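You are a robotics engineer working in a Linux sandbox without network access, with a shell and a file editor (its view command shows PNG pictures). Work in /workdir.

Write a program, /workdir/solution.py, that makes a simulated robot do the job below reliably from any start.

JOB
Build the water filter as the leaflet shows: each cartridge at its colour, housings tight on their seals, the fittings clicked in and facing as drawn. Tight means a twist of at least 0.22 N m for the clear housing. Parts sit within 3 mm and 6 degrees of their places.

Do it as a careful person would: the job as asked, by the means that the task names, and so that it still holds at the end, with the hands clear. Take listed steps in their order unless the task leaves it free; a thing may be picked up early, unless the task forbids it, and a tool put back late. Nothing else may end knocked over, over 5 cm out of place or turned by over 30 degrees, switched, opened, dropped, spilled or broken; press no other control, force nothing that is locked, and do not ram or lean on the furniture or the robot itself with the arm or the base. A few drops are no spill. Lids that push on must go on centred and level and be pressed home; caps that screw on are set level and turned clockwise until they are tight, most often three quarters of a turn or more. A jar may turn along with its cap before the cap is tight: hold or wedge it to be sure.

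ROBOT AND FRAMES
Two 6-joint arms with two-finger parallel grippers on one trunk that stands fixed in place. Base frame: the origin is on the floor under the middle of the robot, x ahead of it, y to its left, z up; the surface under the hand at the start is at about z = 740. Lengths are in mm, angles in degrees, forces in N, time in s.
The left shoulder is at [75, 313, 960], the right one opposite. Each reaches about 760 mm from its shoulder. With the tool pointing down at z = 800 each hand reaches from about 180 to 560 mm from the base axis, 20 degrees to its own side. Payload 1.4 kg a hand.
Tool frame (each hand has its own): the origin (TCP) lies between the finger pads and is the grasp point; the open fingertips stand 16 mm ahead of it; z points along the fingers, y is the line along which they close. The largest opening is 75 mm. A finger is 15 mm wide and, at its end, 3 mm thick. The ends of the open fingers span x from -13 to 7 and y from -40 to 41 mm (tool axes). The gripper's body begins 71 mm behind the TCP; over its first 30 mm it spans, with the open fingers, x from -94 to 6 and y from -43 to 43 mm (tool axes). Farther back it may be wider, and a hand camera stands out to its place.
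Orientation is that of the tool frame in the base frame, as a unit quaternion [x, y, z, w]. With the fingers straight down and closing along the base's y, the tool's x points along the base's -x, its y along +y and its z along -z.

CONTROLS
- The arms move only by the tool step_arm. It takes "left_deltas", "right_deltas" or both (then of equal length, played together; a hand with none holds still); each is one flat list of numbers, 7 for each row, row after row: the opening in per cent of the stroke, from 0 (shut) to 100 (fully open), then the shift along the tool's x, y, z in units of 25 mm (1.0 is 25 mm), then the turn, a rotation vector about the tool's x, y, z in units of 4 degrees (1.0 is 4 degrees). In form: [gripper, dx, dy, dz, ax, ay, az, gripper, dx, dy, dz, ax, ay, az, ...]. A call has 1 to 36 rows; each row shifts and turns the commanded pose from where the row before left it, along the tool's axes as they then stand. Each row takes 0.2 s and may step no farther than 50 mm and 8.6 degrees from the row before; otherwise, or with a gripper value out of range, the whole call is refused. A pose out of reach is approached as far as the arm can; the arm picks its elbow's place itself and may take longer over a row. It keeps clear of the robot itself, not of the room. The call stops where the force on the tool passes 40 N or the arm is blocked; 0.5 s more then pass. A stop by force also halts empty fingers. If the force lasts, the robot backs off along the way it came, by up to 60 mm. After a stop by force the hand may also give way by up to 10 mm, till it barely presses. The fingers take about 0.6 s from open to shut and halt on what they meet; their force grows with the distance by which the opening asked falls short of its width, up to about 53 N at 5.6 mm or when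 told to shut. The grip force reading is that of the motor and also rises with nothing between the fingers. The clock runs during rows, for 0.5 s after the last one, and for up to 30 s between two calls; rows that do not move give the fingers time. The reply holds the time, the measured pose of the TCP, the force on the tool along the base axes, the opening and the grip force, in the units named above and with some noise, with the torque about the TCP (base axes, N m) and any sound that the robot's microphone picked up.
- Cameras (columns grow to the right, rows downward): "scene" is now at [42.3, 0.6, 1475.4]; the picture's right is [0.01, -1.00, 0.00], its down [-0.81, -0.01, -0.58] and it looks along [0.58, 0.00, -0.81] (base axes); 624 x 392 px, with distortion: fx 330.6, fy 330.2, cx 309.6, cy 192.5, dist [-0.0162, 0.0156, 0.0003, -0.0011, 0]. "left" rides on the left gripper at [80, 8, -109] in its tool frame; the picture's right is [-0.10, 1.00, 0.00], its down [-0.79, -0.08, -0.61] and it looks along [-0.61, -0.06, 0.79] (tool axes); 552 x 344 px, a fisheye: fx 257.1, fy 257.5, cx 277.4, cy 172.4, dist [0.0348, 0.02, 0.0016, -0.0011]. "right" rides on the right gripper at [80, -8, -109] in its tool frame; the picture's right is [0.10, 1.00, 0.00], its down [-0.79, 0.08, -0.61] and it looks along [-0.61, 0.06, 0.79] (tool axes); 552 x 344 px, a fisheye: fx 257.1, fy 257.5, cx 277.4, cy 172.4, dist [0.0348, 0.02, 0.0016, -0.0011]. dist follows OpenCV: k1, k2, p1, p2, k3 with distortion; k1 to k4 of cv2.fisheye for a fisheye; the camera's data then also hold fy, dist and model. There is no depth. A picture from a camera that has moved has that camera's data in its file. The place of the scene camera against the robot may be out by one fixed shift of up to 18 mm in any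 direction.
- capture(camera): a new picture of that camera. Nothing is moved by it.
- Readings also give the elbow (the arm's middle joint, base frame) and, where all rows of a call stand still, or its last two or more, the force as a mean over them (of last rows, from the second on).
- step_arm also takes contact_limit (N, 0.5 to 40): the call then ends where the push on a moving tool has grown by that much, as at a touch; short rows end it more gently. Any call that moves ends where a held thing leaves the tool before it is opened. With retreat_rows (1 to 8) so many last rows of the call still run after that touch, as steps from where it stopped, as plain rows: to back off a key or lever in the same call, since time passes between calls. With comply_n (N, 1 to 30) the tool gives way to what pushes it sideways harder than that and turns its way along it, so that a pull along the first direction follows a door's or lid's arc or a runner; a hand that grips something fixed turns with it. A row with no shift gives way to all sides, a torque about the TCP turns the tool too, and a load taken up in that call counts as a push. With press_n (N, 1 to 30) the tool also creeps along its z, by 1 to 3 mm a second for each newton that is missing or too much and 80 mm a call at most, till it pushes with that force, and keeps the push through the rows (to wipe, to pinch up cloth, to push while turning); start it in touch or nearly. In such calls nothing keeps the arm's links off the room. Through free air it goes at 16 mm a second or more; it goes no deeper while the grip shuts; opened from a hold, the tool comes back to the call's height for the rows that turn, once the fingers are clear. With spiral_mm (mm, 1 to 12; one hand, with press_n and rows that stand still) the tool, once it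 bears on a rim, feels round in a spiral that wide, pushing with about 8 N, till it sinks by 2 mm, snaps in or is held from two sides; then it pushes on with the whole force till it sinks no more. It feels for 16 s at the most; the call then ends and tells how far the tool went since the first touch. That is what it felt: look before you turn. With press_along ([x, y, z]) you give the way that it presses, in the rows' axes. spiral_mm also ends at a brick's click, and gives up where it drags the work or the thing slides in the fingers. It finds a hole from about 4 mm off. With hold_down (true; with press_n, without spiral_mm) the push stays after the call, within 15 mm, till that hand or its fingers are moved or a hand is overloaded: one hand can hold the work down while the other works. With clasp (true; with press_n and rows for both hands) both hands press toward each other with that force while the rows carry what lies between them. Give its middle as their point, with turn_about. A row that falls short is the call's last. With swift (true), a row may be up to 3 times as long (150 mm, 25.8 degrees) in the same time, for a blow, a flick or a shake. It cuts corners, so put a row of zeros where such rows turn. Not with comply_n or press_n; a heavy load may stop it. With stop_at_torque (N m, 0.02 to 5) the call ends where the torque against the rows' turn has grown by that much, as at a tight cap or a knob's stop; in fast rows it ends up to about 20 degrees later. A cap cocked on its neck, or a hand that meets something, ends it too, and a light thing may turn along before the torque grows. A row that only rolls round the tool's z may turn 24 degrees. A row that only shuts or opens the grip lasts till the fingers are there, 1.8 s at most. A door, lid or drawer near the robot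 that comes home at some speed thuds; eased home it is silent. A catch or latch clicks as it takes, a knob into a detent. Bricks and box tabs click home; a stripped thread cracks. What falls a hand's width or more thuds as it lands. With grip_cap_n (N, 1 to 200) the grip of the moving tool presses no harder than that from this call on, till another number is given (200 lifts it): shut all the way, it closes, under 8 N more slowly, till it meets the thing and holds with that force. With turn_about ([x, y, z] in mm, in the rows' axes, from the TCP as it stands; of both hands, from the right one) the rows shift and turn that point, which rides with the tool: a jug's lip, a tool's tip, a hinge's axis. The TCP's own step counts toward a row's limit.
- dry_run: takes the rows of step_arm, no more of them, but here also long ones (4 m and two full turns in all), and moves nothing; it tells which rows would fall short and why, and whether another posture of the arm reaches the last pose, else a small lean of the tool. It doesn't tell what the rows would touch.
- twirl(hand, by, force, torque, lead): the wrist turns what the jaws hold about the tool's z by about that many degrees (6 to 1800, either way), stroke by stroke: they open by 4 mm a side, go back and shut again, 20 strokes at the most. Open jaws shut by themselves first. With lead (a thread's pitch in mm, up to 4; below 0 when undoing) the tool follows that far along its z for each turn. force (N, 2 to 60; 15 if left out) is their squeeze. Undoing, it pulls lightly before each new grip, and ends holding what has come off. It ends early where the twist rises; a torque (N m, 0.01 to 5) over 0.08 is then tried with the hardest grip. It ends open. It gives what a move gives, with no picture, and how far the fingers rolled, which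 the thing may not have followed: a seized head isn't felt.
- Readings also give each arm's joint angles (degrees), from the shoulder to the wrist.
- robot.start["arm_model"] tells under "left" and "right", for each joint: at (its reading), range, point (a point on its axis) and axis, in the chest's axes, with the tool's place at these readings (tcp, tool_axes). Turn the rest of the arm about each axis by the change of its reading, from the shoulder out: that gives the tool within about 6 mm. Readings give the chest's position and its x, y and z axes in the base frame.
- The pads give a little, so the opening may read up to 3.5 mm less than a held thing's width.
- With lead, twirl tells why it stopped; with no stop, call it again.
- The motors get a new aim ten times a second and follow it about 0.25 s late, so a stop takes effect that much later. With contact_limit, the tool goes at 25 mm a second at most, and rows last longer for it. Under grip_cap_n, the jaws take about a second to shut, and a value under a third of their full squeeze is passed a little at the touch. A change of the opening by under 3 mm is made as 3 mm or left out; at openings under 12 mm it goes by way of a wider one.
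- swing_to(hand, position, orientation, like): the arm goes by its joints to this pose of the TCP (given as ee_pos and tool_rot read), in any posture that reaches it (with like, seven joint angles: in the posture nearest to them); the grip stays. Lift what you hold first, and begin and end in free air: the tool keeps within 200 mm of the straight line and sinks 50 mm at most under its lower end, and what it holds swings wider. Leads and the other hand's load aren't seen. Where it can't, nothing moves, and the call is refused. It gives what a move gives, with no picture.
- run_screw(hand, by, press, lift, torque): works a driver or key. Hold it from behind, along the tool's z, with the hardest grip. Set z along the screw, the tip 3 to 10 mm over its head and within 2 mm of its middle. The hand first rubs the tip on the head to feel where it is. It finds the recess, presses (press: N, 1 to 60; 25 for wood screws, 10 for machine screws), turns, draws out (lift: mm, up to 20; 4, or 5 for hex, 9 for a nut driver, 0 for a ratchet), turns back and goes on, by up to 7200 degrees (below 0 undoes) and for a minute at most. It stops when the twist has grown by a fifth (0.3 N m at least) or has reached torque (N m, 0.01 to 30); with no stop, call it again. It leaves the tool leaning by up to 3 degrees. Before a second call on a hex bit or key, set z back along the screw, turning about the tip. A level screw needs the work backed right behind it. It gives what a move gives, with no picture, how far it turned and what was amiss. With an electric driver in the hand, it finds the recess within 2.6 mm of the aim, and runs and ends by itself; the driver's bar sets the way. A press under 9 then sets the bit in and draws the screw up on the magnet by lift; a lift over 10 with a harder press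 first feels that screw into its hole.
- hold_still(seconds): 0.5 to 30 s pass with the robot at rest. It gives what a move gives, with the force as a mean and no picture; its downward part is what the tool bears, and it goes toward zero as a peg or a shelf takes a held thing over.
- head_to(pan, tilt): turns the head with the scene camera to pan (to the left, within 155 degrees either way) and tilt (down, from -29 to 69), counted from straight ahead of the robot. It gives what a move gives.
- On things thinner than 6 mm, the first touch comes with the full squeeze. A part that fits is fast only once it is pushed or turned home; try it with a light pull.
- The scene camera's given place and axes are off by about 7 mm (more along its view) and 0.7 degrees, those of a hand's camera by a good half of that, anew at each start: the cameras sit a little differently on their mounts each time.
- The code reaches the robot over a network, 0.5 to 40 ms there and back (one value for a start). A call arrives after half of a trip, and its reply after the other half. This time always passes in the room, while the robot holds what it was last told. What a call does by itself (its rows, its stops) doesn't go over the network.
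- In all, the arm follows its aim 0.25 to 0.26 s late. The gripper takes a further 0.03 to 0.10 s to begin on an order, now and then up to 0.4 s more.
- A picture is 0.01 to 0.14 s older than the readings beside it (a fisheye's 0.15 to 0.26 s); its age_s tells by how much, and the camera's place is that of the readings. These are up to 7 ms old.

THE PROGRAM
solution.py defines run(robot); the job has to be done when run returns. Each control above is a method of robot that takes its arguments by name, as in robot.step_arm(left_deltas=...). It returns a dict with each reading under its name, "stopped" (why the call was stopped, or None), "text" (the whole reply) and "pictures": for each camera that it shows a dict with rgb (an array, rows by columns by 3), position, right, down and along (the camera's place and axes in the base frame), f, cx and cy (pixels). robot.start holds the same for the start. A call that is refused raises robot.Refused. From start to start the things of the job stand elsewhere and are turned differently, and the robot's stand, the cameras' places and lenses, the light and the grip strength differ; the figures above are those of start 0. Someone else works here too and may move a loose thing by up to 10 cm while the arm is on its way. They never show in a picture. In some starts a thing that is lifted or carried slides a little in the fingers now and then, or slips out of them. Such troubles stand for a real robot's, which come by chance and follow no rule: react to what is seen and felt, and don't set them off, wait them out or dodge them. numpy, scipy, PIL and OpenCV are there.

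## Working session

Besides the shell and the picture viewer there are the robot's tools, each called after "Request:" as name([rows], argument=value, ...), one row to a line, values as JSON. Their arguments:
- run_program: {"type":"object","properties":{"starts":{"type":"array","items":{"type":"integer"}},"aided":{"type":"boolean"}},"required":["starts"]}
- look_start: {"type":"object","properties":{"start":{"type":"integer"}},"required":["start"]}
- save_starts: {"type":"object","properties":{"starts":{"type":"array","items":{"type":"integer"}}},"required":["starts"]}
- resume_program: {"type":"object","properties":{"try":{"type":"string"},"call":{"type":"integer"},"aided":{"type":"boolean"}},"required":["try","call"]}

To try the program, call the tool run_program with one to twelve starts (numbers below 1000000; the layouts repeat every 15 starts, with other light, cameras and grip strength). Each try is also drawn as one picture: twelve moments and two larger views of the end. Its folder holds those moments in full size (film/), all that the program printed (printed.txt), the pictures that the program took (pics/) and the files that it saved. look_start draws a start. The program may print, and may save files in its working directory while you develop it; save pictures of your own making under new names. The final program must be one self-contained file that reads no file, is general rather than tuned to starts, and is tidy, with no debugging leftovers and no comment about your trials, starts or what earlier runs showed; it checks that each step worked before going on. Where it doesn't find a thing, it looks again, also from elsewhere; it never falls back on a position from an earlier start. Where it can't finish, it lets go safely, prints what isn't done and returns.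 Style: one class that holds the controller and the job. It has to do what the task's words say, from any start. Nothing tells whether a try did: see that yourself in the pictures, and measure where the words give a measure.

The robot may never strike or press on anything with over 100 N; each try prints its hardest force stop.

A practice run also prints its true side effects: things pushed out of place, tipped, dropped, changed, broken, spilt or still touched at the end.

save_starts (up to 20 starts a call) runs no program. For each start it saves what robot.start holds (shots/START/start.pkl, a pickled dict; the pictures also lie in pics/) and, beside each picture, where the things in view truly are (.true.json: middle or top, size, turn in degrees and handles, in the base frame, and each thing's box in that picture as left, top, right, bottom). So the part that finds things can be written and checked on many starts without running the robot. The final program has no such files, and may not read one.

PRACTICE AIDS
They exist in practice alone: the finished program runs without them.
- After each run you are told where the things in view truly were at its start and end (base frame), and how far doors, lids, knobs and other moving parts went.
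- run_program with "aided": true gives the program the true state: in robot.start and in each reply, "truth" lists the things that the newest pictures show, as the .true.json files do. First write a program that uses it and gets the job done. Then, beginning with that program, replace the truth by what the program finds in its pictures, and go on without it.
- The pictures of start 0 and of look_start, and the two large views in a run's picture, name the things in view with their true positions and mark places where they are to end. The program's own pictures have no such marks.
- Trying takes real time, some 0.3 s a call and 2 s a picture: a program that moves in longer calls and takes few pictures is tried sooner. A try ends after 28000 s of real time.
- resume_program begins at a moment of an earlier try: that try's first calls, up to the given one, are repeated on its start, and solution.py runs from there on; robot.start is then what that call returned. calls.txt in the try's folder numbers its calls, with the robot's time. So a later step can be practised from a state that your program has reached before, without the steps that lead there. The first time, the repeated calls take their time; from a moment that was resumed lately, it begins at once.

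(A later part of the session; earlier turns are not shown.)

```bash
cd /workdir; for r in runs/042_start*; do echo "== ${r#*_}"; grep -E "FAILED|CRASH|MOVED|HEARD [^s]|COCK|SLID|eased|does not|^[A-Za-z.]*(Error|Trouble|Refused)|now |NO LAND" $r/out.txt | grep -v "NO LAND" | cut -c1-150; done
```

```text
== start0
[121] SLID seal [-0.5  3.2 -1.7] 0 tool [527. -30. 802.] 54.1
[167] SLID seal [-0.3  3.3 -2.1] 0 tool [509.  52. 800.] 55.2
[251] SLID orange cartridge [4.4 2.6 3.5] 1 tool [526. -27. 947.] 35.9
[345] SLID white cartridge [-0.9  3.2 -1.6] 0 tool [490. 134. 892.] 35.9
[441] SLID housing [-3.2 -3.4 -0.4] 0 tool [ 514.   48. 1007.] 51.3
[561] SLID spout [ 0.4  2.8 -2.3] 2 tool [ 583. -127.  896.] 63.8
[590] SLID spout [ 1.4 -2.9 -1.4] 5 tool [ 579. -125.  900.] 63.8
[600] SLID spout [-4.1  3.1 -0.6] 5 tool [ 575. -129.  879.] 63.8
[603] SLID spout [ 9.  -1.  -6.6] 18 tool [ 594. -125.  880.] 63.8
[604] FAILED 9 spout stopped in row 3 (right hand): the arm was blocked; the commanded pose is now the measured one
[608] MOVED? swan-neck spout [ 576. -123.  848.] [633. -67. 767.] 105 46.0
[609] MOVED? swan-neck spout [633. -67. 767.] [639. -81. 749.] 93 19.0
[614] now [('swan-neck spout', [639.0, -81.0, 749.0], 93, 19.0)]
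[654] SLID elbow [-2.5  2.5 -1.5] 0 tool [503. 223. 812.] 33.9
[717] SLID wheel [-1.5 -3.6 -0.4] 12 tool [ 511. -113.  819.] 32.3
[758] SLID wheel [-5.4 -0.7 -1.8] 11 tool [ 509. -117.  807.] 32.3
[760] SLID wheel [ 6.1 -0.6  1.1] 11 tool [ 511. -115.  812.] 32.3
[760] the wheel does not click
[803] SLID gauge [-0.1  3.5 -0.4] 2 tool [450. 203. 835.] 38.7
[816] SLID gauge [-3.9 -1.8 -0.6] 2 tool [448. 202. 821.] 38.7
== start1
[122] SLID seal [-0.3  1.9  3.8] 0 tool [499. -61. 844.] 28.5
[168] SLID seal [-2.7  2.9 -0.3] 0 tool [496.  21. 843.] 27.6
[210] SLID seal [-2.9  2.   0.5] 0 tool [494. 107. 862.] 27.1
[252] SLID orange cartridge [-1.8  3.4 -1.4] 1 tool [494. -62. 948.] 36.3
[303] SLID black cartridge [-0.9  3.7  0. ] 0 tool [498.  18. 883.] 37.3
[346] SLID white cartridge [-2.8  2.2 -0.4] 0 tool [491. 105. 912.] 37.0
[393] SLID housing [-0.3 -2.6 -2.7] 1 tool [ 496.  100. 1006.] 51.1
[458] SLID housing [-0.2 -2.8 -2.7] 3 tool [497.  24. 970.] 51.1
[575] SLID spout [-0.2 -3.7  0.6] 1 tool [ 533. -167.  904.] 63.7
[580] SLID spout [ 0.7  4.5 -1.2] 0 tool [ 533. -170.  893.] 63.7
[587] SLID spout [-2.8  1.  -1.9] 1 tool [ 532. -171.  884.] 63.7
[642] SLID elbow [-3.2  2.  -1.3] 0 tool [520. 187. 811.] 33.8
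[645] SLID elbow [-3.1 -1.5 -1.4] 0 tool [518. 189. 808.] 33.8
[648] SLID elbow [3.5 0.5 1.6] 0 tool [521. 188. 810.] 33.8
[698] SLID wheel [-3.7  1.7  0.2] 11 tool [ 466. -144.  820.] 32.4
[706] SLID wheel [ 3.4 -0.7  0.7] 11 tool [ 470. -143.  826.] 32.4
[715] SLID wheel [-3.5  0.  -0.3] 11 tool [ 468. -144.  821.] 32.4
[734] the wheel does not click
[781] SLID gauge [-2.9  2.6  0. ] 2 tool [462. 175. 822.] 38.6
== start10
[0] COCKING
[142] MOVED? red seal [478. -64. 783.] [477. -61. 774.] 0 -125.0
[142] eased [([84.5, -0.2, 34.0], 0, -29)] [ 0.7 -1.2  0.8]
[177] SLID seal [-2.1  2.7 -1. ] 0 tool [483.  26. 842.] 27.3
[271] SLID orange cartridge [-1.1  3.4 -1.2] 1 tool [473. -54. 947.] 36.1
[321] SLID black cartridge [-0.8  3.8 -0.5] 0 tool [485.  23. 871.] 37.3
[405] SLID housing [-1.4 -2.5 -2.2] 1 tool [ 493.  105. 1007.] 50.6
[514] SLID housing [-1.7 -3.5 -1.1] 0 tool [474. -60. 986.] 50.6
[536] SLID housing [-1.3  3.6  0.1] 3 tool [480. -60. 873.] 50.6
[581] SLID spout [-3.1  0.2 -2.2] 0 tool [ 493. -167.  884.] 63.8
[585] SLID spout [-2.4  3.5 -1.3] 0 tool [ 491. -170.  881.] 63.8
[586] SLID spout [-0.9  3.2 -2.1] 0 tool [ 490. -173.  879.] 63.8
[587] SLID spout [ 5.8 -3.8  2.7] 0 tool [ 494. -169.  884.] 63.8
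[633] SLID elbow [-3.   0.6 -1.8] 3 tool [531. 191. 811.] 33.8
[687] SLID wheel [-3.   1.8 -0.5] 12 tool [ 431. -136.  813.] 32.2
[727] the wheel does not click
[772] SLID gauge [-3.3 -2.3 -0.9] 2 tool [471. 186. 822.] 38.7
== start11
[128] SLID seal [ 35.2 110.2   8.4] 0 tool [  91.  350. 1295.] 0.0
[128] FAILED 0 seal the seal is not in the hand
[134] FAILED too the left arm has no clear way to [ 320.  430. 1000.]
[134] CRASHED n run
fb.Trouble: the left arm has no clear way to [ 320.  430. 1000.]
== start12
[121] SLID seal [-2.7  2.3 -0.9] 0 tool [503. -64. 819.] 28.9
[168] SLID seal [-1.9  3.3 -1.9] 0 tool [500.  14. 822.] 26.8
[221] SLID seal [-3.2  1.2 -1.2] 0 tool [489. 104. 797.] 55.4
[263] SLID orange cartridge [-3.3  2.5 -0.7] 1 tool [505. -64. 947.] 36.1
[402] SLID housing [-2.3 -2.1 -2. ] 1 tool [495.  98. 985.] 50.4
[510] SLID housing [-1.5 -2.9 -1.7] 1 tool [507. -67. 987.] 50.7
[582] SLID spout [-3.1 -1.2 -2.1] 0 tool [ 545. -169.  883.] 63.8
[584] SLID spout [-4.   2.7 -1.2] 0 tool [ 542. -172.  879.] 63.8
[586] SLID spout [ 6.2 -0.3  1.5] 0 tool [ 547. -171.  883.] 63.8
[633] SLID elbow [-3.2 -1.  -2.3] 0 tool [518. 188. 812.] 33.7
[636] SLID elbow [-3.5  0.8  0.3] 0 tool [516. 187. 809.] 33.7
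[637] SLID elbow [4.6 0.5 0.8] 0 tool [520. 187. 812.] 33.7
[687] SLID wheel [-3.8 -0.1 -0.3] 1 tool [ 481. -150.  811.] 32.4
[745] SLID gauge [-4.2  0.1 -0.8] 2 tool [459. 173. 821.] 38.7
== start2
[128] SLID seal [-3.1  1.1 -1.3] 2 tool [482. -48. 789.] 55.3
[168] SLID seal [1.2 1.6 3.8] 1 tool [505.  33. 843.] 26.7
[226] SLID seal [-3.3  0.5 -1.3] 2 tool [521. 116. 789.] 55.3
[260] SLID orange cartridge [2.1 1.6 6.7] 1 tool [481. -48. 947.] 35.8
[314] SLID black cartridge [-0.7  3.6 -0.8] 1 tool [506.  31. 881.] 37.4
[588] SLID spout [-3.5  1.2 -2.3] 0 tool [ 487. -158.  883.] 63.8
[589] SLID spout [-3.4  0.5 -1.3] 0 tool [ 484. -159.  880.] 63.8
[590] SLID spout [ 5.9 -2.   2. ] 0 tool [ 489. -159.  884.] 63.8
[631] SLID elbow [-2.4  2.5 -1.1] 1 tool [575. 187. 822.] 33.9
[689] SLID elbow [ 1.9 -3.7  1.5] 1 tool [575. 189. 826.] 33.9
[690] SLID elbow [-1.1  2.6 -2.1] 1 tool [577. 186. 825.] 33.9
[716] SLID elbow [-5.1  0.3 -1.3] 1 tool [572. 189. 808.] 33.9
[720] SLID elbow [4.6 1.2 1.7] 0 tool [575. 187. 810.] 33.9
[762] SLID wheel [-3.7 -1.4 -0.1] 0 tool [ 434. -118.  817.] 32.5
[815] SLID gauge [-3.3  2.1 -0.8] 1 tool [517. 193. 822.] 38.8
== start3
[0] COCKING
[144] eased [([85.4, -0.6, 40.0], 13, -34)] [ 2.  -1.7 -0.5]
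[164] eased [([85.4, -0.6, 40.0], 13, -34)] [-1.9  2.1 -0.3]
[178] eased [([85.4, -0.6, 40.0], 13, -34)] [-2.8  1.   0.6]
[192] eased [([85.4, -0.6, 40.0], 11, -35)] [ 1.3 -2.1 -0.4]
[269] SLID seal [16.  -0.1 27.5] 0 tool [347. 439. 804.] 21.8
[270] FAILED 2 seal stopped in row 8 (left hand): the held thing left the tool; the commanded pose is now the measured one
[277] now [('red seal', [352.0, 439.0, 762.0], 0, -98.0), ('red seal', [475.0, 0.0, 774.0], 0, -137.0), ('red seal', [468.0, -85.0, 780.0], 11, -131.0
[277] CRASHED ~~~~~~~~~~~~~~~~~^^^^^^^^^^^^^^^^^^^^^
fb.Stopped: stopped in row 8 (left hand): the held thing left the tool; the commanded pose is now the measured one
ValueError: The truth value of an array with more than one element is ambiguous. Use a.any() or a.all()
== start4
[0] COCKING
[121] SLID seal [-1.8  2.9 -0.9] 1 tool [517. -64. 841.] 27.7
[151] MOVED? red seal [527. -79. 783.] [525. -75. 774.] 0 -128.0
[151] eased [([84.5, -0.2, 34.0], 0, -32)] [ 2.2 -1.4 -0.1]
[194] SLID seal [-2.4  2.2 -1.3] 4 tool [522.  21. 802.] 54.7
[232] SLID seal [-2.8  2.5 -1.4] 0 tool [532. 104. 861.] 28.6
[293] SLID orange cartridge [-3.3  1.1 -1.7] 0 tool [520. -66. 864.] 36.0
[474] SLID housing [-2.6 -2.  -1.3] 1 tool [526.  16. 954.] 51.1
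[519] SLID housing [-3.3 -1.1 -1.2] 1 tool [522. -68. 979.] 51.1
[605] SLID spout [-3.5  1.6 -2.4] 0 tool [ 540. -173.  886.] 64.0
[607] SLID spout [-4.1  0.9 -1.6] 0 tool [ 537. -174.  883.] 64.0
[609] SLID spout [ 5.9 -3.   1.9] 0 tool [ 541. -171.  886.] 64.0
[648] SLID elbow [-2.1  2.9 -0.8] 1 tool [569. 182. 826.] 33.7
[659] SLID elbow [-3.6  1.  -1.5] 0 tool [567. 181. 808.] 33.7
[662] SLID elbow [-2.5 -0.8 -3. ] 0 tool [567. 182. 803.] 33.7
[663] SLID elbow [ 5.3 -0.7  3.6] 0 tool [570. 182. 809.] 33.7
[712] SLID wheel [-3.5 -1.1  0.7] 1 tool [ 479. -141.  811.] 32.6
[719] SLID wheel [-3.7  0.3 -0.8] 0 tool [ 478. -142.  807.] 32.6
[721] SLID wheel [ 4.7  0.7 -0.3] 0 tool [ 482. -142.  810.] 32.6
[767] SLID gauge [-2.9  2.2 -0.9] 1 tool [510. 178. 822.] 38.8
[770] SLID gauge [-3.5 -0.8 -1.4] 1 tool [509. 179. 819.] 38.8
[773] SLID gauge [4.5 0.1 1.4] 1 tool [511. 179. 822.] 38.8
== start5
[125] SLID seal [-1.3  3.1 -1.3] 1 tool [517. -77. 853.] 27.5
[217] SLID seal [-2.1  3.3 -1. ] 1 tool [510.  91. 860.] 28.2
[265] SLID orange cartridge [0.7 1.2 3.6] 1 tool [518. -76. 946.] 35.7
[314] SLID black cartridge [-0.8  3.4 -0.4] 1 tool [515.   5. 880.] 37.4
[473] SLID housing [-2.8 -1.3 -2. ] 1 tool [518.   5. 976.] 51.0
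[589] SLID spout [-3.1 -1.2 -1.9] 0 tool [ 555. -181.  884.] 63.6
[592] SLID spout [-2.4  1.6 -2.3] 0 tool [ 553. -183.  881.] 63.6
[594] SLID spout [-3.6  0.8 -1.8] 0 tool [ 552. -184.  877.] 63.6
[596] SLID spout [ 7.1 -1.8  3.7] 0 tool [ 556. -182.  883.] 63.6
[636] SLID elbow [-1.5  3.4  0.5] 1 tool [542. 172. 830.] 33.7
[641] SLID elbow [-0.5 -3.5 -1.5] 1 tool [542. 174. 821.] 33.7
[649] SLID elbow [-3.9  0.3 -1.7] 1 tool [539. 174. 809.] 33.7
[651] SLID elbow [2.9 1.4 1.7] 0 tool [541. 173. 811.] 33.7
[698] SLID wheel [-4.6  0.1 -1.2] 0 tool [ 492. -159.  810.] 32.3
[735] SLID gauge [6.4 0.6 7.5] 7 tool [433. 290. 866.] 40.1
[935] FAILED 12 gauge the gauge does not go on
[945] now [('pressure gauge', [493.0, 160.0, 808.0], 0, -86.0)]
== start6
[124] SLID seal [158.2   0.5   0.3] 0 tool [524. 215. 991.] 0.0
[125] FAILED 0 seal the seal is not in the hand
[133] now [('red seal', [336.0, 416.0, 762.0], 0, -89.0), ('red seal', [336.0, 332.0, 762.0], 0, -89.0), ('red seal', [337.0, 248.0, 762.0], 0, -89.0)
[160] SLID seal [-1.5  3.6 -0.7] 0 tool [513.   5. 822.] 26.9
[251] SLID orange cartridge [-2.1  2.8 -1.1] 1 tool [515. -82. 878.] 36.3
[433] SLID housing [-2.7 -2.  -1. ] 1 tool [514.  -0. 979.] 51.1
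[555] SLID spout [-3.2 -0.4 -1.6] 1 tool [ 547. -187.  897.] 63.6
[598] SLID spout [ 3.2 -1.5  1. ] 2 tool [ 551. -187.  901.] 63.6
[620] SLID spout [-2.8  1.8 -1.4] 1 tool [ 553. -185.  883.] 63.6
[622] SLID spout [-3.6  1.3 -1. ] 0 tool [ 550. -186.  881.] 63.6
[625] SLID spout [ 3.9 -1.3  1.5] 0 tool [ 552. -185.  883.] 63.6
[677] SLID elbow [-4.9  0.2 -1. ] 0 tool [537. 172. 809.] 33.9
[678] SLID elbow [3.8 0.4 0.7] 0 tool [540. 172. 811.] 33.9
[727] SLID wheel [-4.  -3.4  0. ] 0 tool [ 486. -159.  812.] 32.4
[784] SLID gauge [-4.1 -0.4  0.5] 1 tool [480. 160. 822.] 38.6
== start8
[120] SLID seal [-1.2  4.1 -0.4] 0 tool [473. -67. 843.] 27.1
[171] SLID seal [-2.3  2.5 -1. ] 1 tool [471.  19. 795.] 54.6
[213] SLID seal [-2.5  3.4  0.2] 2 tool [480. 102. 863.] 28.6
[258] SLID orange cartridge [-3.   4.3 -1.2] 1 tool [468. -67. 948.] 36.1
[340] SLID white cartridge [-2.4  2.5 -0.9] 1 tool [484. 101. 912.] 36.9
[389] SLID housing [ 0.1 -3.7 -3.2] 1 tool [ 485.   95. 1005.] 50.5
[442] SLID housing [-1.4 -3.7 -1.5] 3 tool [ 480.   14. 1003.] 51.1
[502] SLID housing [-1.6 -3.5 -2.3] 0 tool [ 467.  -72. 1005.] 50.5
[564] SLID spout [-3.4  2.5 -2.8] 0 tool [ 488. -176.  883.] 63.8
[566] SLID spout [-4.  -0.6 -2.1] 0 tool [ 485. -175.  880.] 63.8
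[569] SLID spout [ 6.5 -1.6  3. ] 0 tool [ 490. -174.  883.] 63.8
[620] SLID elbow [-4.4 -0.9 -1.2] 1 tool [518. 184. 810.] 33.8
[622] SLID elbow [3.6 0.  0.2] 0 tool [521. 184. 812.] 33.8
[666] SLID wheel [-3.8  0.1 -0.9] 9 tool [ 426. -145.  817.] 32.2
[679] the wheel does not click
[729] SLID gauge [-3.4  1.4 -0.1] 1 tool [460. 177. 821.] 38.7
== start9
[113] SLID seal [35.4  2.  60.2] 0 tool [336. 270. 843.] 20.7
[114] FAILED 0 seal stopped in row 2 (left hand): the held thing left the tool; the commanded pose is now the measured one
[122] now [('red seal', [344.0, 433.0, 762.0], 0, -90.0), ('red seal', [343.0, 349.0, 762.0], 0, -90.0), ('red seal', [346.0, 267.0, 762.0], 0, -88.0)
[161] SLID seal [1.  1.7 3.3] 2 tool [483.  18. 798.] 54.4
[206] SLID seal [-1.2  2.8 -1.8] 0 tool [480.  99. 803.] 54.8
[244] SLID orange cartridge [15.6 -1.4 15.1] 1 tool [515. 437. 857.] 35.9
[251] SLID orange cartridge [1.2 2.8 2.6] 1 tool [492. -68. 968.] 35.5
[341] SLID white cartridge [-0.9  4.8 -0.6] 0 tool [482.  97. 895.] 36.6
[450] SLID housing [-2.4 -1.9 -2.2] 2 tool [488.  16. 975.] 51.1
[506] SLID housing [-1.7 -2.8 -1.5] 1 tool [494. -68. 966.] 50.3
[546] SLID spout [-2.2 -2.5 -1.4] 1 tool [ 527. -169.  915.] 63.6
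[566] SLID spout [-3.2  1.1 -1.7] 0 tool [ 526. -169.  884.] 63.6
[568] SLID spout [-3.2  0.3 -2.7] 0 tool [ 524. -171.  879.] 63.6
[570] SLID spout [ 5.6 -0.9  3.3] 0 tool [ 527. -169.  884.] 63.6
[616] SLID elbow [-3.7  0.1 -1. ] 0 tool [505. 185. 810.] 33.7
[648] SLID wheel [19.7 -0.5 22.4] 0 tool [ 382. -405.  808.] 0.0
[649] FAILED 11 wheel stopped in row 8 (right hand): the held thing left the tool; the commanded pose is now the measured one
[657] now [('tap wheel', [383.0, -413.0, 765.0], 0, -97.0)]
[695] SLID gauge [-4.4  0.8 -0.4] 1 tool [448. 172. 823.] 38.9
```

```bash
cd /workdir && ls && wc -l src/*.py && cat src/a_geo.py src/b_shape.py src/c_parts.py
```

```text
__pycache__
ba.py
build.sh
bund.py
dbg.py
dev2.py
devb.py
devlib.py
fb.py
geo.py
kin.py
mdl.py
mont.py
off.py
pics
plot.py
runs
shots
solution.py
src
start0
t1.py
t10.py
t11.py
t12.py
t13.py
t14.py
t15.py
t16.py
t17.py
t2.py
t20.py
t21.py
t22.py
t23.py
t24.py
t25.py
t26.py
t27.py
t28.py
t29.py
t3.py
t30.py
t31.py
t32.py
t33.py
t34.py
t35.py
t36.py
t4.py
t5.py
t6.py
t7.py
t8.py
t9.py
tmp
vis.py
   86 src/a_geo.py
  100 src/b_shape.py
   96 src/c_parts.py
  156 src/d_vision.py
  173 src/e_arm.py
  271 src/m_class.py
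  392 src/n_job.py
 1274 total
"""Builds the three-stage water filter with two arms, guided by the cameras.

Lengths are in mm, angles in degrees, forces in N and torques in N m. Poses are
4 x 4 matrices. Things are found by fitting models of their outlines to the
edges in a picture; the arms are calibrated against the filter base.
"""
from itertools import product
from types import SimpleNamespace as Record

import cv2
import numpy as np
from scipy import ndimage
from scipy.optimize import least_squares
from scipy.spatial.transform import Rotation

# ---------------------------------------------------------------- geometry

UP = np.array([0.0, 0.0, 1.0])


def unit(v):
    v = np.asarray(v, float)
    return v / (np.linalg.norm(v, axis=-1, keepdims=True) + 1e-12)


def pose(at=(0, 0, 0), turn=(0, 0, 0)):
    """The pose with this place and this rotation vector."""
    T = np.eye(4)
    T[:3, :3] = cv2.Rodrigues(np.radians(np.asarray(turn, float)))[0]
    T[:3, 3] = at
    return T


def upright(x, y, z, yaw=0.0):
    return pose((x, y, z), (0, 0, yaw))


def inverse(T):
    return np.linalg.inv(T)


def carry(T, points):
    return np.asarray(points, float) @ T[:3, :3].T + T[:3, 3]


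def nudge(T, step):
    """T shifted by step[:3] and turned about its own origin by step[3:], in the outer axes."""
    out = pose(turn=step[3:]) @ T
    out[:3, 3] = T[:3, 3] + step[:3]
    return out


def shifted(T, by):
    return nudge(T, np.r_[by, 0, 0, 0])


def gap(A, B):
    """The step for which nudge(A, step) is B."""
    turn = Rotation.from_matrix(B[:3, :3] @ A[:3, :3].T).as_rotvec()
    return np.r_[B[:3, 3] - A[:3, 3], np.degrees(turn)]


def heading(v):
    return np.degrees(np.arctan2(v[1], v[0]))


def wrap(angle, period=360.0):
    return (angle + period / 2) % period - period / 2


def tilt(T):
    return np.degrees(np.arccos(np.clip(T[2, 2], -1, 1)))


def tool_at(at, yaw=0.0, pitch=0.0, lean=0.0):
    """A tool pose: fingers down, raised by pitch towards yaw, and leant about that direction."""
    return (upright(*at, yaw) @ pose(turn=(lean, 0, 0)) @ pose(turn=(0, -pitch, 0))
            @ np.diag([-1.0, 1.0, -1.0, 1.0]))


def between(A, B, step=25.0, turn=5.0):
    """Evenly spaced poses from just after A up to B."""
    d = gap(A, B)
    n = int(max(1, np.ceil(np.linalg.norm(d[:3]) / step), np.ceil(np.linalg.norm(d[3:]) / turn)))
    return [nudge(A, d * i / n) for i in range(1, n + 1)]


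# ---------------------------------------------------------------- outline models
#
# A model is a table with one row for each bit of outline: a point, its tangent, the
# direction in which the edge faces, the radius by which it is rounded, how nearly the
# outline's normal must agree with that direction to be seen, and a colour cue. A cue
# weighs the step of log(r, g, b) from the outside to the inside; "any" takes its size.

CUES = {"any": (0, 0, 0), "bright": (.33, .33, .33), "dark": (-.33, -.33, -.33),
        "blue": (-.6, 0, .6), "orange": (.6, 0, -.6), "red": (1, -1.4, .4),
        "ungreen": (1.3, -1.5, .2)}
CUE_WEIGHTS = np.array(list(CUES.values()), np.float32)


def bits(points, tangent, facing, radius, limit, cue, both_ways=True):
    n = len(points)
    rows = np.c_[points, np.broadcast_to(unit(tangent), (n, 3)), np.broadcast_to(unit(facing), (n, 3)),
                 np.tile([radius, limit, list(CUES).index(cue)], (n, 1))]
    if not both_ways:
        return rows
    back = rows.copy()
    back[:, 3:6] *= -1
    return np.r_[rows, back]


def spaced(a, b, n):
    return np.asarray(a, float) + np.outer((np.arange(n) + .5) / n, np.subtract(b, a))


def spokes(n):
    a = (np.arange(n) + .5) * 2 * np.pi / n
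    return np.c_[np.cos(a), np.sin(a), 0 * a]


def rim(z, r, side, cue, n=36, fillet=0.0):
    """The upper (side 1) or lower (side -1) rim of a cylinder, where it is an outline."""
    d = spokes(n)
    return bits((r - fillet) * d + (z - side * fillet) * UP, np.cross(UP, d), d + side * UP, fillet, .72, cue)


def ring(z, r, cue, n=24, facing=0):
    """A circle drawn on a face; with facing 1 or -1, only its half nearer to that side of the view."""
    d = spokes(n)
    return bits(r * d + z * UP, np.cross(UP, d), d + .6 * facing * UP, 0, .55 if facing else -2, cue, False)


def tube(a, b, r, cue, n):
    return bits(spaced(a, b, n), np.subtract(b, a), UP, r, -2, cue)


def wall(z0, z1, r, cue, n):
    return tube(z0 * UP, z1 * UP, r, cue, n)


def cylinder(z0, z1, r, cue, n=36, fillet=0.0):
    sides = max(1, int(round((z1 - z0) * n / (2 * np.pi * r) / 1.5)))
    return np.r_[rim(z1, r, 1, cue, n, fillet), rim(z0, r, -1, cue, n), wall(z0 + 1, z1 - 1 - fillet, r, cue, sides)]


def hoop(z, outer, inner, thickness, cue, n=40):
    """A flat ring with rounded edges."""
    d, r = spokes(n), thickness / 2
    return np.concatenate([bits(radius * d + z * UP, np.cross(UP, d), side * d, r, 0, cue)
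                           for radius, side in ((outer - r, 1), (inner + r, -1))])


def bend(z, r, tube_radius, cue, n):
    """A half circle of tube that rises from the z axis and comes down at x = 2 r."""
    a = np.radians(np.linspace(175, 5, n))
    d = np.c_[np.cos(a), 0 * a, np.sin(a)]
    return bits((r, 0, z) + r * d, np.cross((0, 1, 0), d), UP, tube_radius, -2, cue)


def sides_of(a, b, z):
    corners = np.array([[-a, -b, z], [a, -b, z], [a, b, z], [-a, b, z]], float)
    return zip(corners, np.roll(corners, -1, 0))


def patch(z, a, b, cue):
    return np.concatenate([bits(spaced(p, q, int(np.linalg.norm(q - p) / 4)), q - p, UP, 0, -2, cue, False)
                           for p, q in sides_of(a, b, z)])


def slab(z, a, b, side, fillet, cue):
    return np.concatenate([bits(spaced(p, q, int(np.linalg.norm(q - p) / 8)), q - p,
                                np.cross(unit(q - p), UP) + side * UP, fillet, .72, cue)
                           for p, q in sides_of(a - fillet, b - fillet, z - side * fillet)])


def put(T, *models):
    """The models joined and moved by T."""
    rows = np.concatenate(models)
    return np.c_[carry(T, rows[:, :3]), rows[:, 3:6] @ T[:3, :3].T, rows[:, 6:9] @ T[:3, :3].T, rows[:, 9:]]


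def stand(T, solids):
    """Upright cylinders (x, y, z0, z1, r) of a thing, with the thing at T."""
    ends = [carry(T, [(x, y, z0), (x, y, z1)]) for x, y, z0, z1, _ in solids]
    return [(*end[:, :2].mean(0), *np.sort(end[:, 2]), solid[4]) for end, solid in zip(ends, solids)]


# ---------------------------------------------------------------- the kit
#
# A part's frame has its origin in the middle of its lower end and z along its axis. Like
# the base's, its x points to the right and its y to the back when it faces as drawn.

TABLE = 740.0
DECK, NECK_TOP, SOCKET_TOP = 32.0, 46.0, 46.6
NECKS = (-85.0, 0.0, 85.0)
SOCKETS = {"elbow": (-160, 30), "gauge": (-160, -28), "spout": (160, 30), "wheel": (160, -28)}

BASE = np.concatenate([
    slab(DECK, 190.2, 55, 1, 4.2, "ungreen"), slab(3.8, 190.2, 55, -1, 4.2, "ungreen"),
    put(pose((0, -42.5, 0)), patch(DECK, 17.7, 5.9, "dark")),
    put(pose((85, -42.5, 0)), patch(DECK, 17.8, 6.3, "orange")),
    *(put(pose((x, 0, 0)), cylinder(NECK_TOP, 60, 6.1, "blue", 15, 3.7), ring(44.3, 22, "bright", 27, -1))
      for x in NECKS),
    *(put(pose((*SOCKETS[name], 0)), rim(DECK, 10.1, -1, "dark", 21), wall(33, 44, 10.1, "dark", 4),
          ring(SOCKET_TOP, 4.8, "dark", 12)) for name in ("elbow", "gauge", "spout")),
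    put(pose((*SOCKETS["wheel"], 0)), wall(49, 55, 3.8, "orange", 3), ring(45.5, 11.4, "dark", 23, -1))])

BASE_SOLIDS = [*((x, 0, DECK, top, r) for x in NECKS for top, r in ((NECK_TOP, 22), (60, 6))),
               *((x, y, DECK, SOCKET_TOP, 10) for x, y in SOCKETS.values()), (*SOCKETS["wheel"], DECK, 57, 4)]

FIXTURES = {"base": BASE, **{hand: np.r_[slab(12, 120, depth, 1, 2, "orange"), slab(0, 120, depth, -1, 2, "orange")]
                             for hand, depth in (("left", 135), ("right", 110))}}
CALIBRATION_VIEWS = (  # the thing (None: the hand's board), x on it, distance, yaw, pitch and lean for the left hand
    ("base", -20, 330, -20, 15, 0), ("base", -70, 230, 0, 15, 0), ("base", -30, 230, -45, 25, 0),
    ("base", 60, 230, -45, 40, 0), ("base", 30, 240, -20, 35, 0), ("base", 0, 260, -20, 25, -15),
    ("base", 0, 260, -30, 20, 20), ("base", 0, 330, -10, 40, 0),
    (None, 0, 360, 30, 25, 0), (None, 0, 380, 0, 30, 0), (None, 0, 360, -35, 20, 0), (None, 0, 370, 0, 10, 0))


def cartridge(cue, radius):
    model = np.r_[rim(100, radius, 1, cue, fillet=1.5), rim(0, radius, -1, cue, fillet=2), wall(3, 97, radius, cue, 20)]
    return dict(model=model, hand="left", rest=12, grip=(0, 0, 78), squeeze=25, width=37, gape=62, entry=14, hop=4,
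                pitches=(40, 45, 35, 50, 55), solids=[(0, 0, 0, 100, 19)])


# For each kind of part: its outline, the hand that takes it and its height at rest over the table;
# the point to grip, how far the pads' middle stays short of it, the width there, the opening
# beforehand and the force; the hand's pitches and leans in the order of preference; the height
# over its seat at which it begins to go on, and the step for feeling about there; its bulk.
ACROSS, FRONT = pose(turn=(0, -90, 0)), pose(turn=(90, 0, 0))
USUAL = dict(round=True, clicks=False, droop=0, depth=3, squeeze=200, entry=12.6, hop=2, weight=0, pushes=(2, 4))
KINDS = {name: Record(**{**USUAL, "name": name, **facts}) for name, facts in {
    "seal": dict(
        model=hoop(2, 27.9, 22.7, 4, "red"), hand="left", rest=20, grip=(0, 0, 2), depth=9, width=56, gape=72,
        squeeze=6, pitches=(30, 20, 40, 50), entry=14, solids=[(0, 0, 0, 4, 28)]),
    "white cartridge": cartridge("any", 19),
    "black cartridge": cartridge("dark", 18.6),
    "orange cartridge": cartridge("red", 18.8),
    "housing": dict(
        model=np.r_[rim(0, 27.2, -1, "blue", 48), wall(2, 9, 27.2, "blue", 3), wall(16, 105, 26, "any", 16),
                    ring(110.7, 26.4, "blue", 48, -1), rim(114, 26.4, 1, "blue", 48), rim(132, 16.4, 1, "blue", 30), ring(132.8, 16, "any", 30, -1),
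                    wall(119, 131, 16.4, "blue", 4)],
        hand="right", rest=12, grip=(0, 0, 84), depth=4, width=52, gape=68, pitches=(40, 45, 35, 50, 55),
        entry=104, hop=5, weight=1, solids=[(0, 0, 0, 116, 27.5), (0, 0, 116, 134, 17)]),
    "spout": dict(
        model=np.r_[rim(14, 9.25, -1, "any", 20), wall(16, 42, 9.25, "any", 8), ring(45.4, 9.25, "any", 20, -1),
                    wall(52, 110, 3.9, "any", 16), bend(114.7, 28.6, 3.9, "any", 18),
                    tube((57.2, 0, 104), (57.2, 0, 114), 3.9, "any", 3), put(pose((57.2, 0, 0)), rim(103.7, 3.9, -1, "any", 10))],
        hand="right", rest=14, grip=(28.6, 0, 110), width=65, gape=75, pitches=(20, 25, 30, 35), round=False, clicks=True, droop=3,
        solids=[(0, 0, 0, 50, 9.5), (0, 0, 50, 125, 4), (12, 0, 122, 144, 9), (29, 0, 135, 148, 10),
                (46, 0, 122, 144, 9), (57, 0, 103, 125, 5)]),
    "elbow": dict(
        model=np.r_[rim(41.5, 9, 1, "blue", 24), wall(16, 40, 9, "any", 8), rim(14.4, 9, -1, "any", 24),
                    put(pose((0, 0, 34.4)) @ ACROSS, wall(11, 21, 8, "any", 4), cylinder(22.9, 26, 6.1, "blue", 16))],
        hand="left", rest=14, grip=(-8.5, 0, 35), width=34, gape=50, pitches=(20, 30, 40), round=False, clicks=True,
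        solids=[(0, 0, 0, 44, 9), (-17, 0, 26, 43, 9)]),
    "gauge": dict(
        model=np.r_[wall(15, 22, 8.2, "any", 3),
                    put(pose((0, 0, 46)) @ FRONT, rim(-8.3, 19.4, -1, "dark"), wall(-7, 7, 19.4, "dark", 4),
                        ring(8.7, 18.3, "bright", 36))],
        hand="left", rest=14, grip=(0, 0, 46), width=39, gape=56, pitches=(30, 20, 40), round=False, clicks=True,
        solids=[(0, 0, 0, 66, 10), (-11, 0, 30, 62, 10), (11, 0, 30, 62, 10)]),
    "wheel": dict(
        model=np.r_[rim(3, 10.6, -1, "blue", 24), wall(4, 10, 10.6, "blue", 2), rim(16, 16.3, -1, "blue"),
                    rim(25, 16.3, 1, "blue"), wall(17, 24, 16.3, "blue", 3)],
        hand="right", rest=12, grip=(0, 0, 19), depth=7, width=33, gape=54, pitches=(20, 30, 40), clicks=True, entry=11,
        pushes=(2, 4, 7, 10, 13, 16),
        solids=[(0, 0, 0, 25, 17)]),
}.items()}
KNOB = Record(**{**vars(KINDS["housing"]), "grip": (0, 0, 128), "depth": 9, "width": 33, "gape": 56})

TIGHT_HEIGHT, TIGHT_TORQUE = 36.0, .35
FLEX = .25    # by how much a newton makes the tool read too low
STEPS = [  # the leaflet's steps: what goes where on the base
    *(("seal", (x, 0, DECK)) for x in NECKS[::-1]),
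    *((colour + " cartridge", (x, 0, NECK_TOP)) for colour, x in zip(("orange", "black", "white"), NECKS[::-1])),
    *(("housing", (x, 0, 42)) for x in NECKS),
    *((name, (*SOCKETS[name], z)) for name, z in (("spout", 34), ("elbow", 34), ("wheel", 46), ("gauge", 34)))]
HOPS = [(0, 0), (1, 0), (-1, 0), (0, 1), (0, -1), (2, 0), (-2, 0), (1, 1), (-1, -1), (1, -1), (-1, 1), (3, 0), (-3, 0),
        (2, 1), (-2, -1), (2, -1), (-2, 1), (0, 2), (0, -2)]
```

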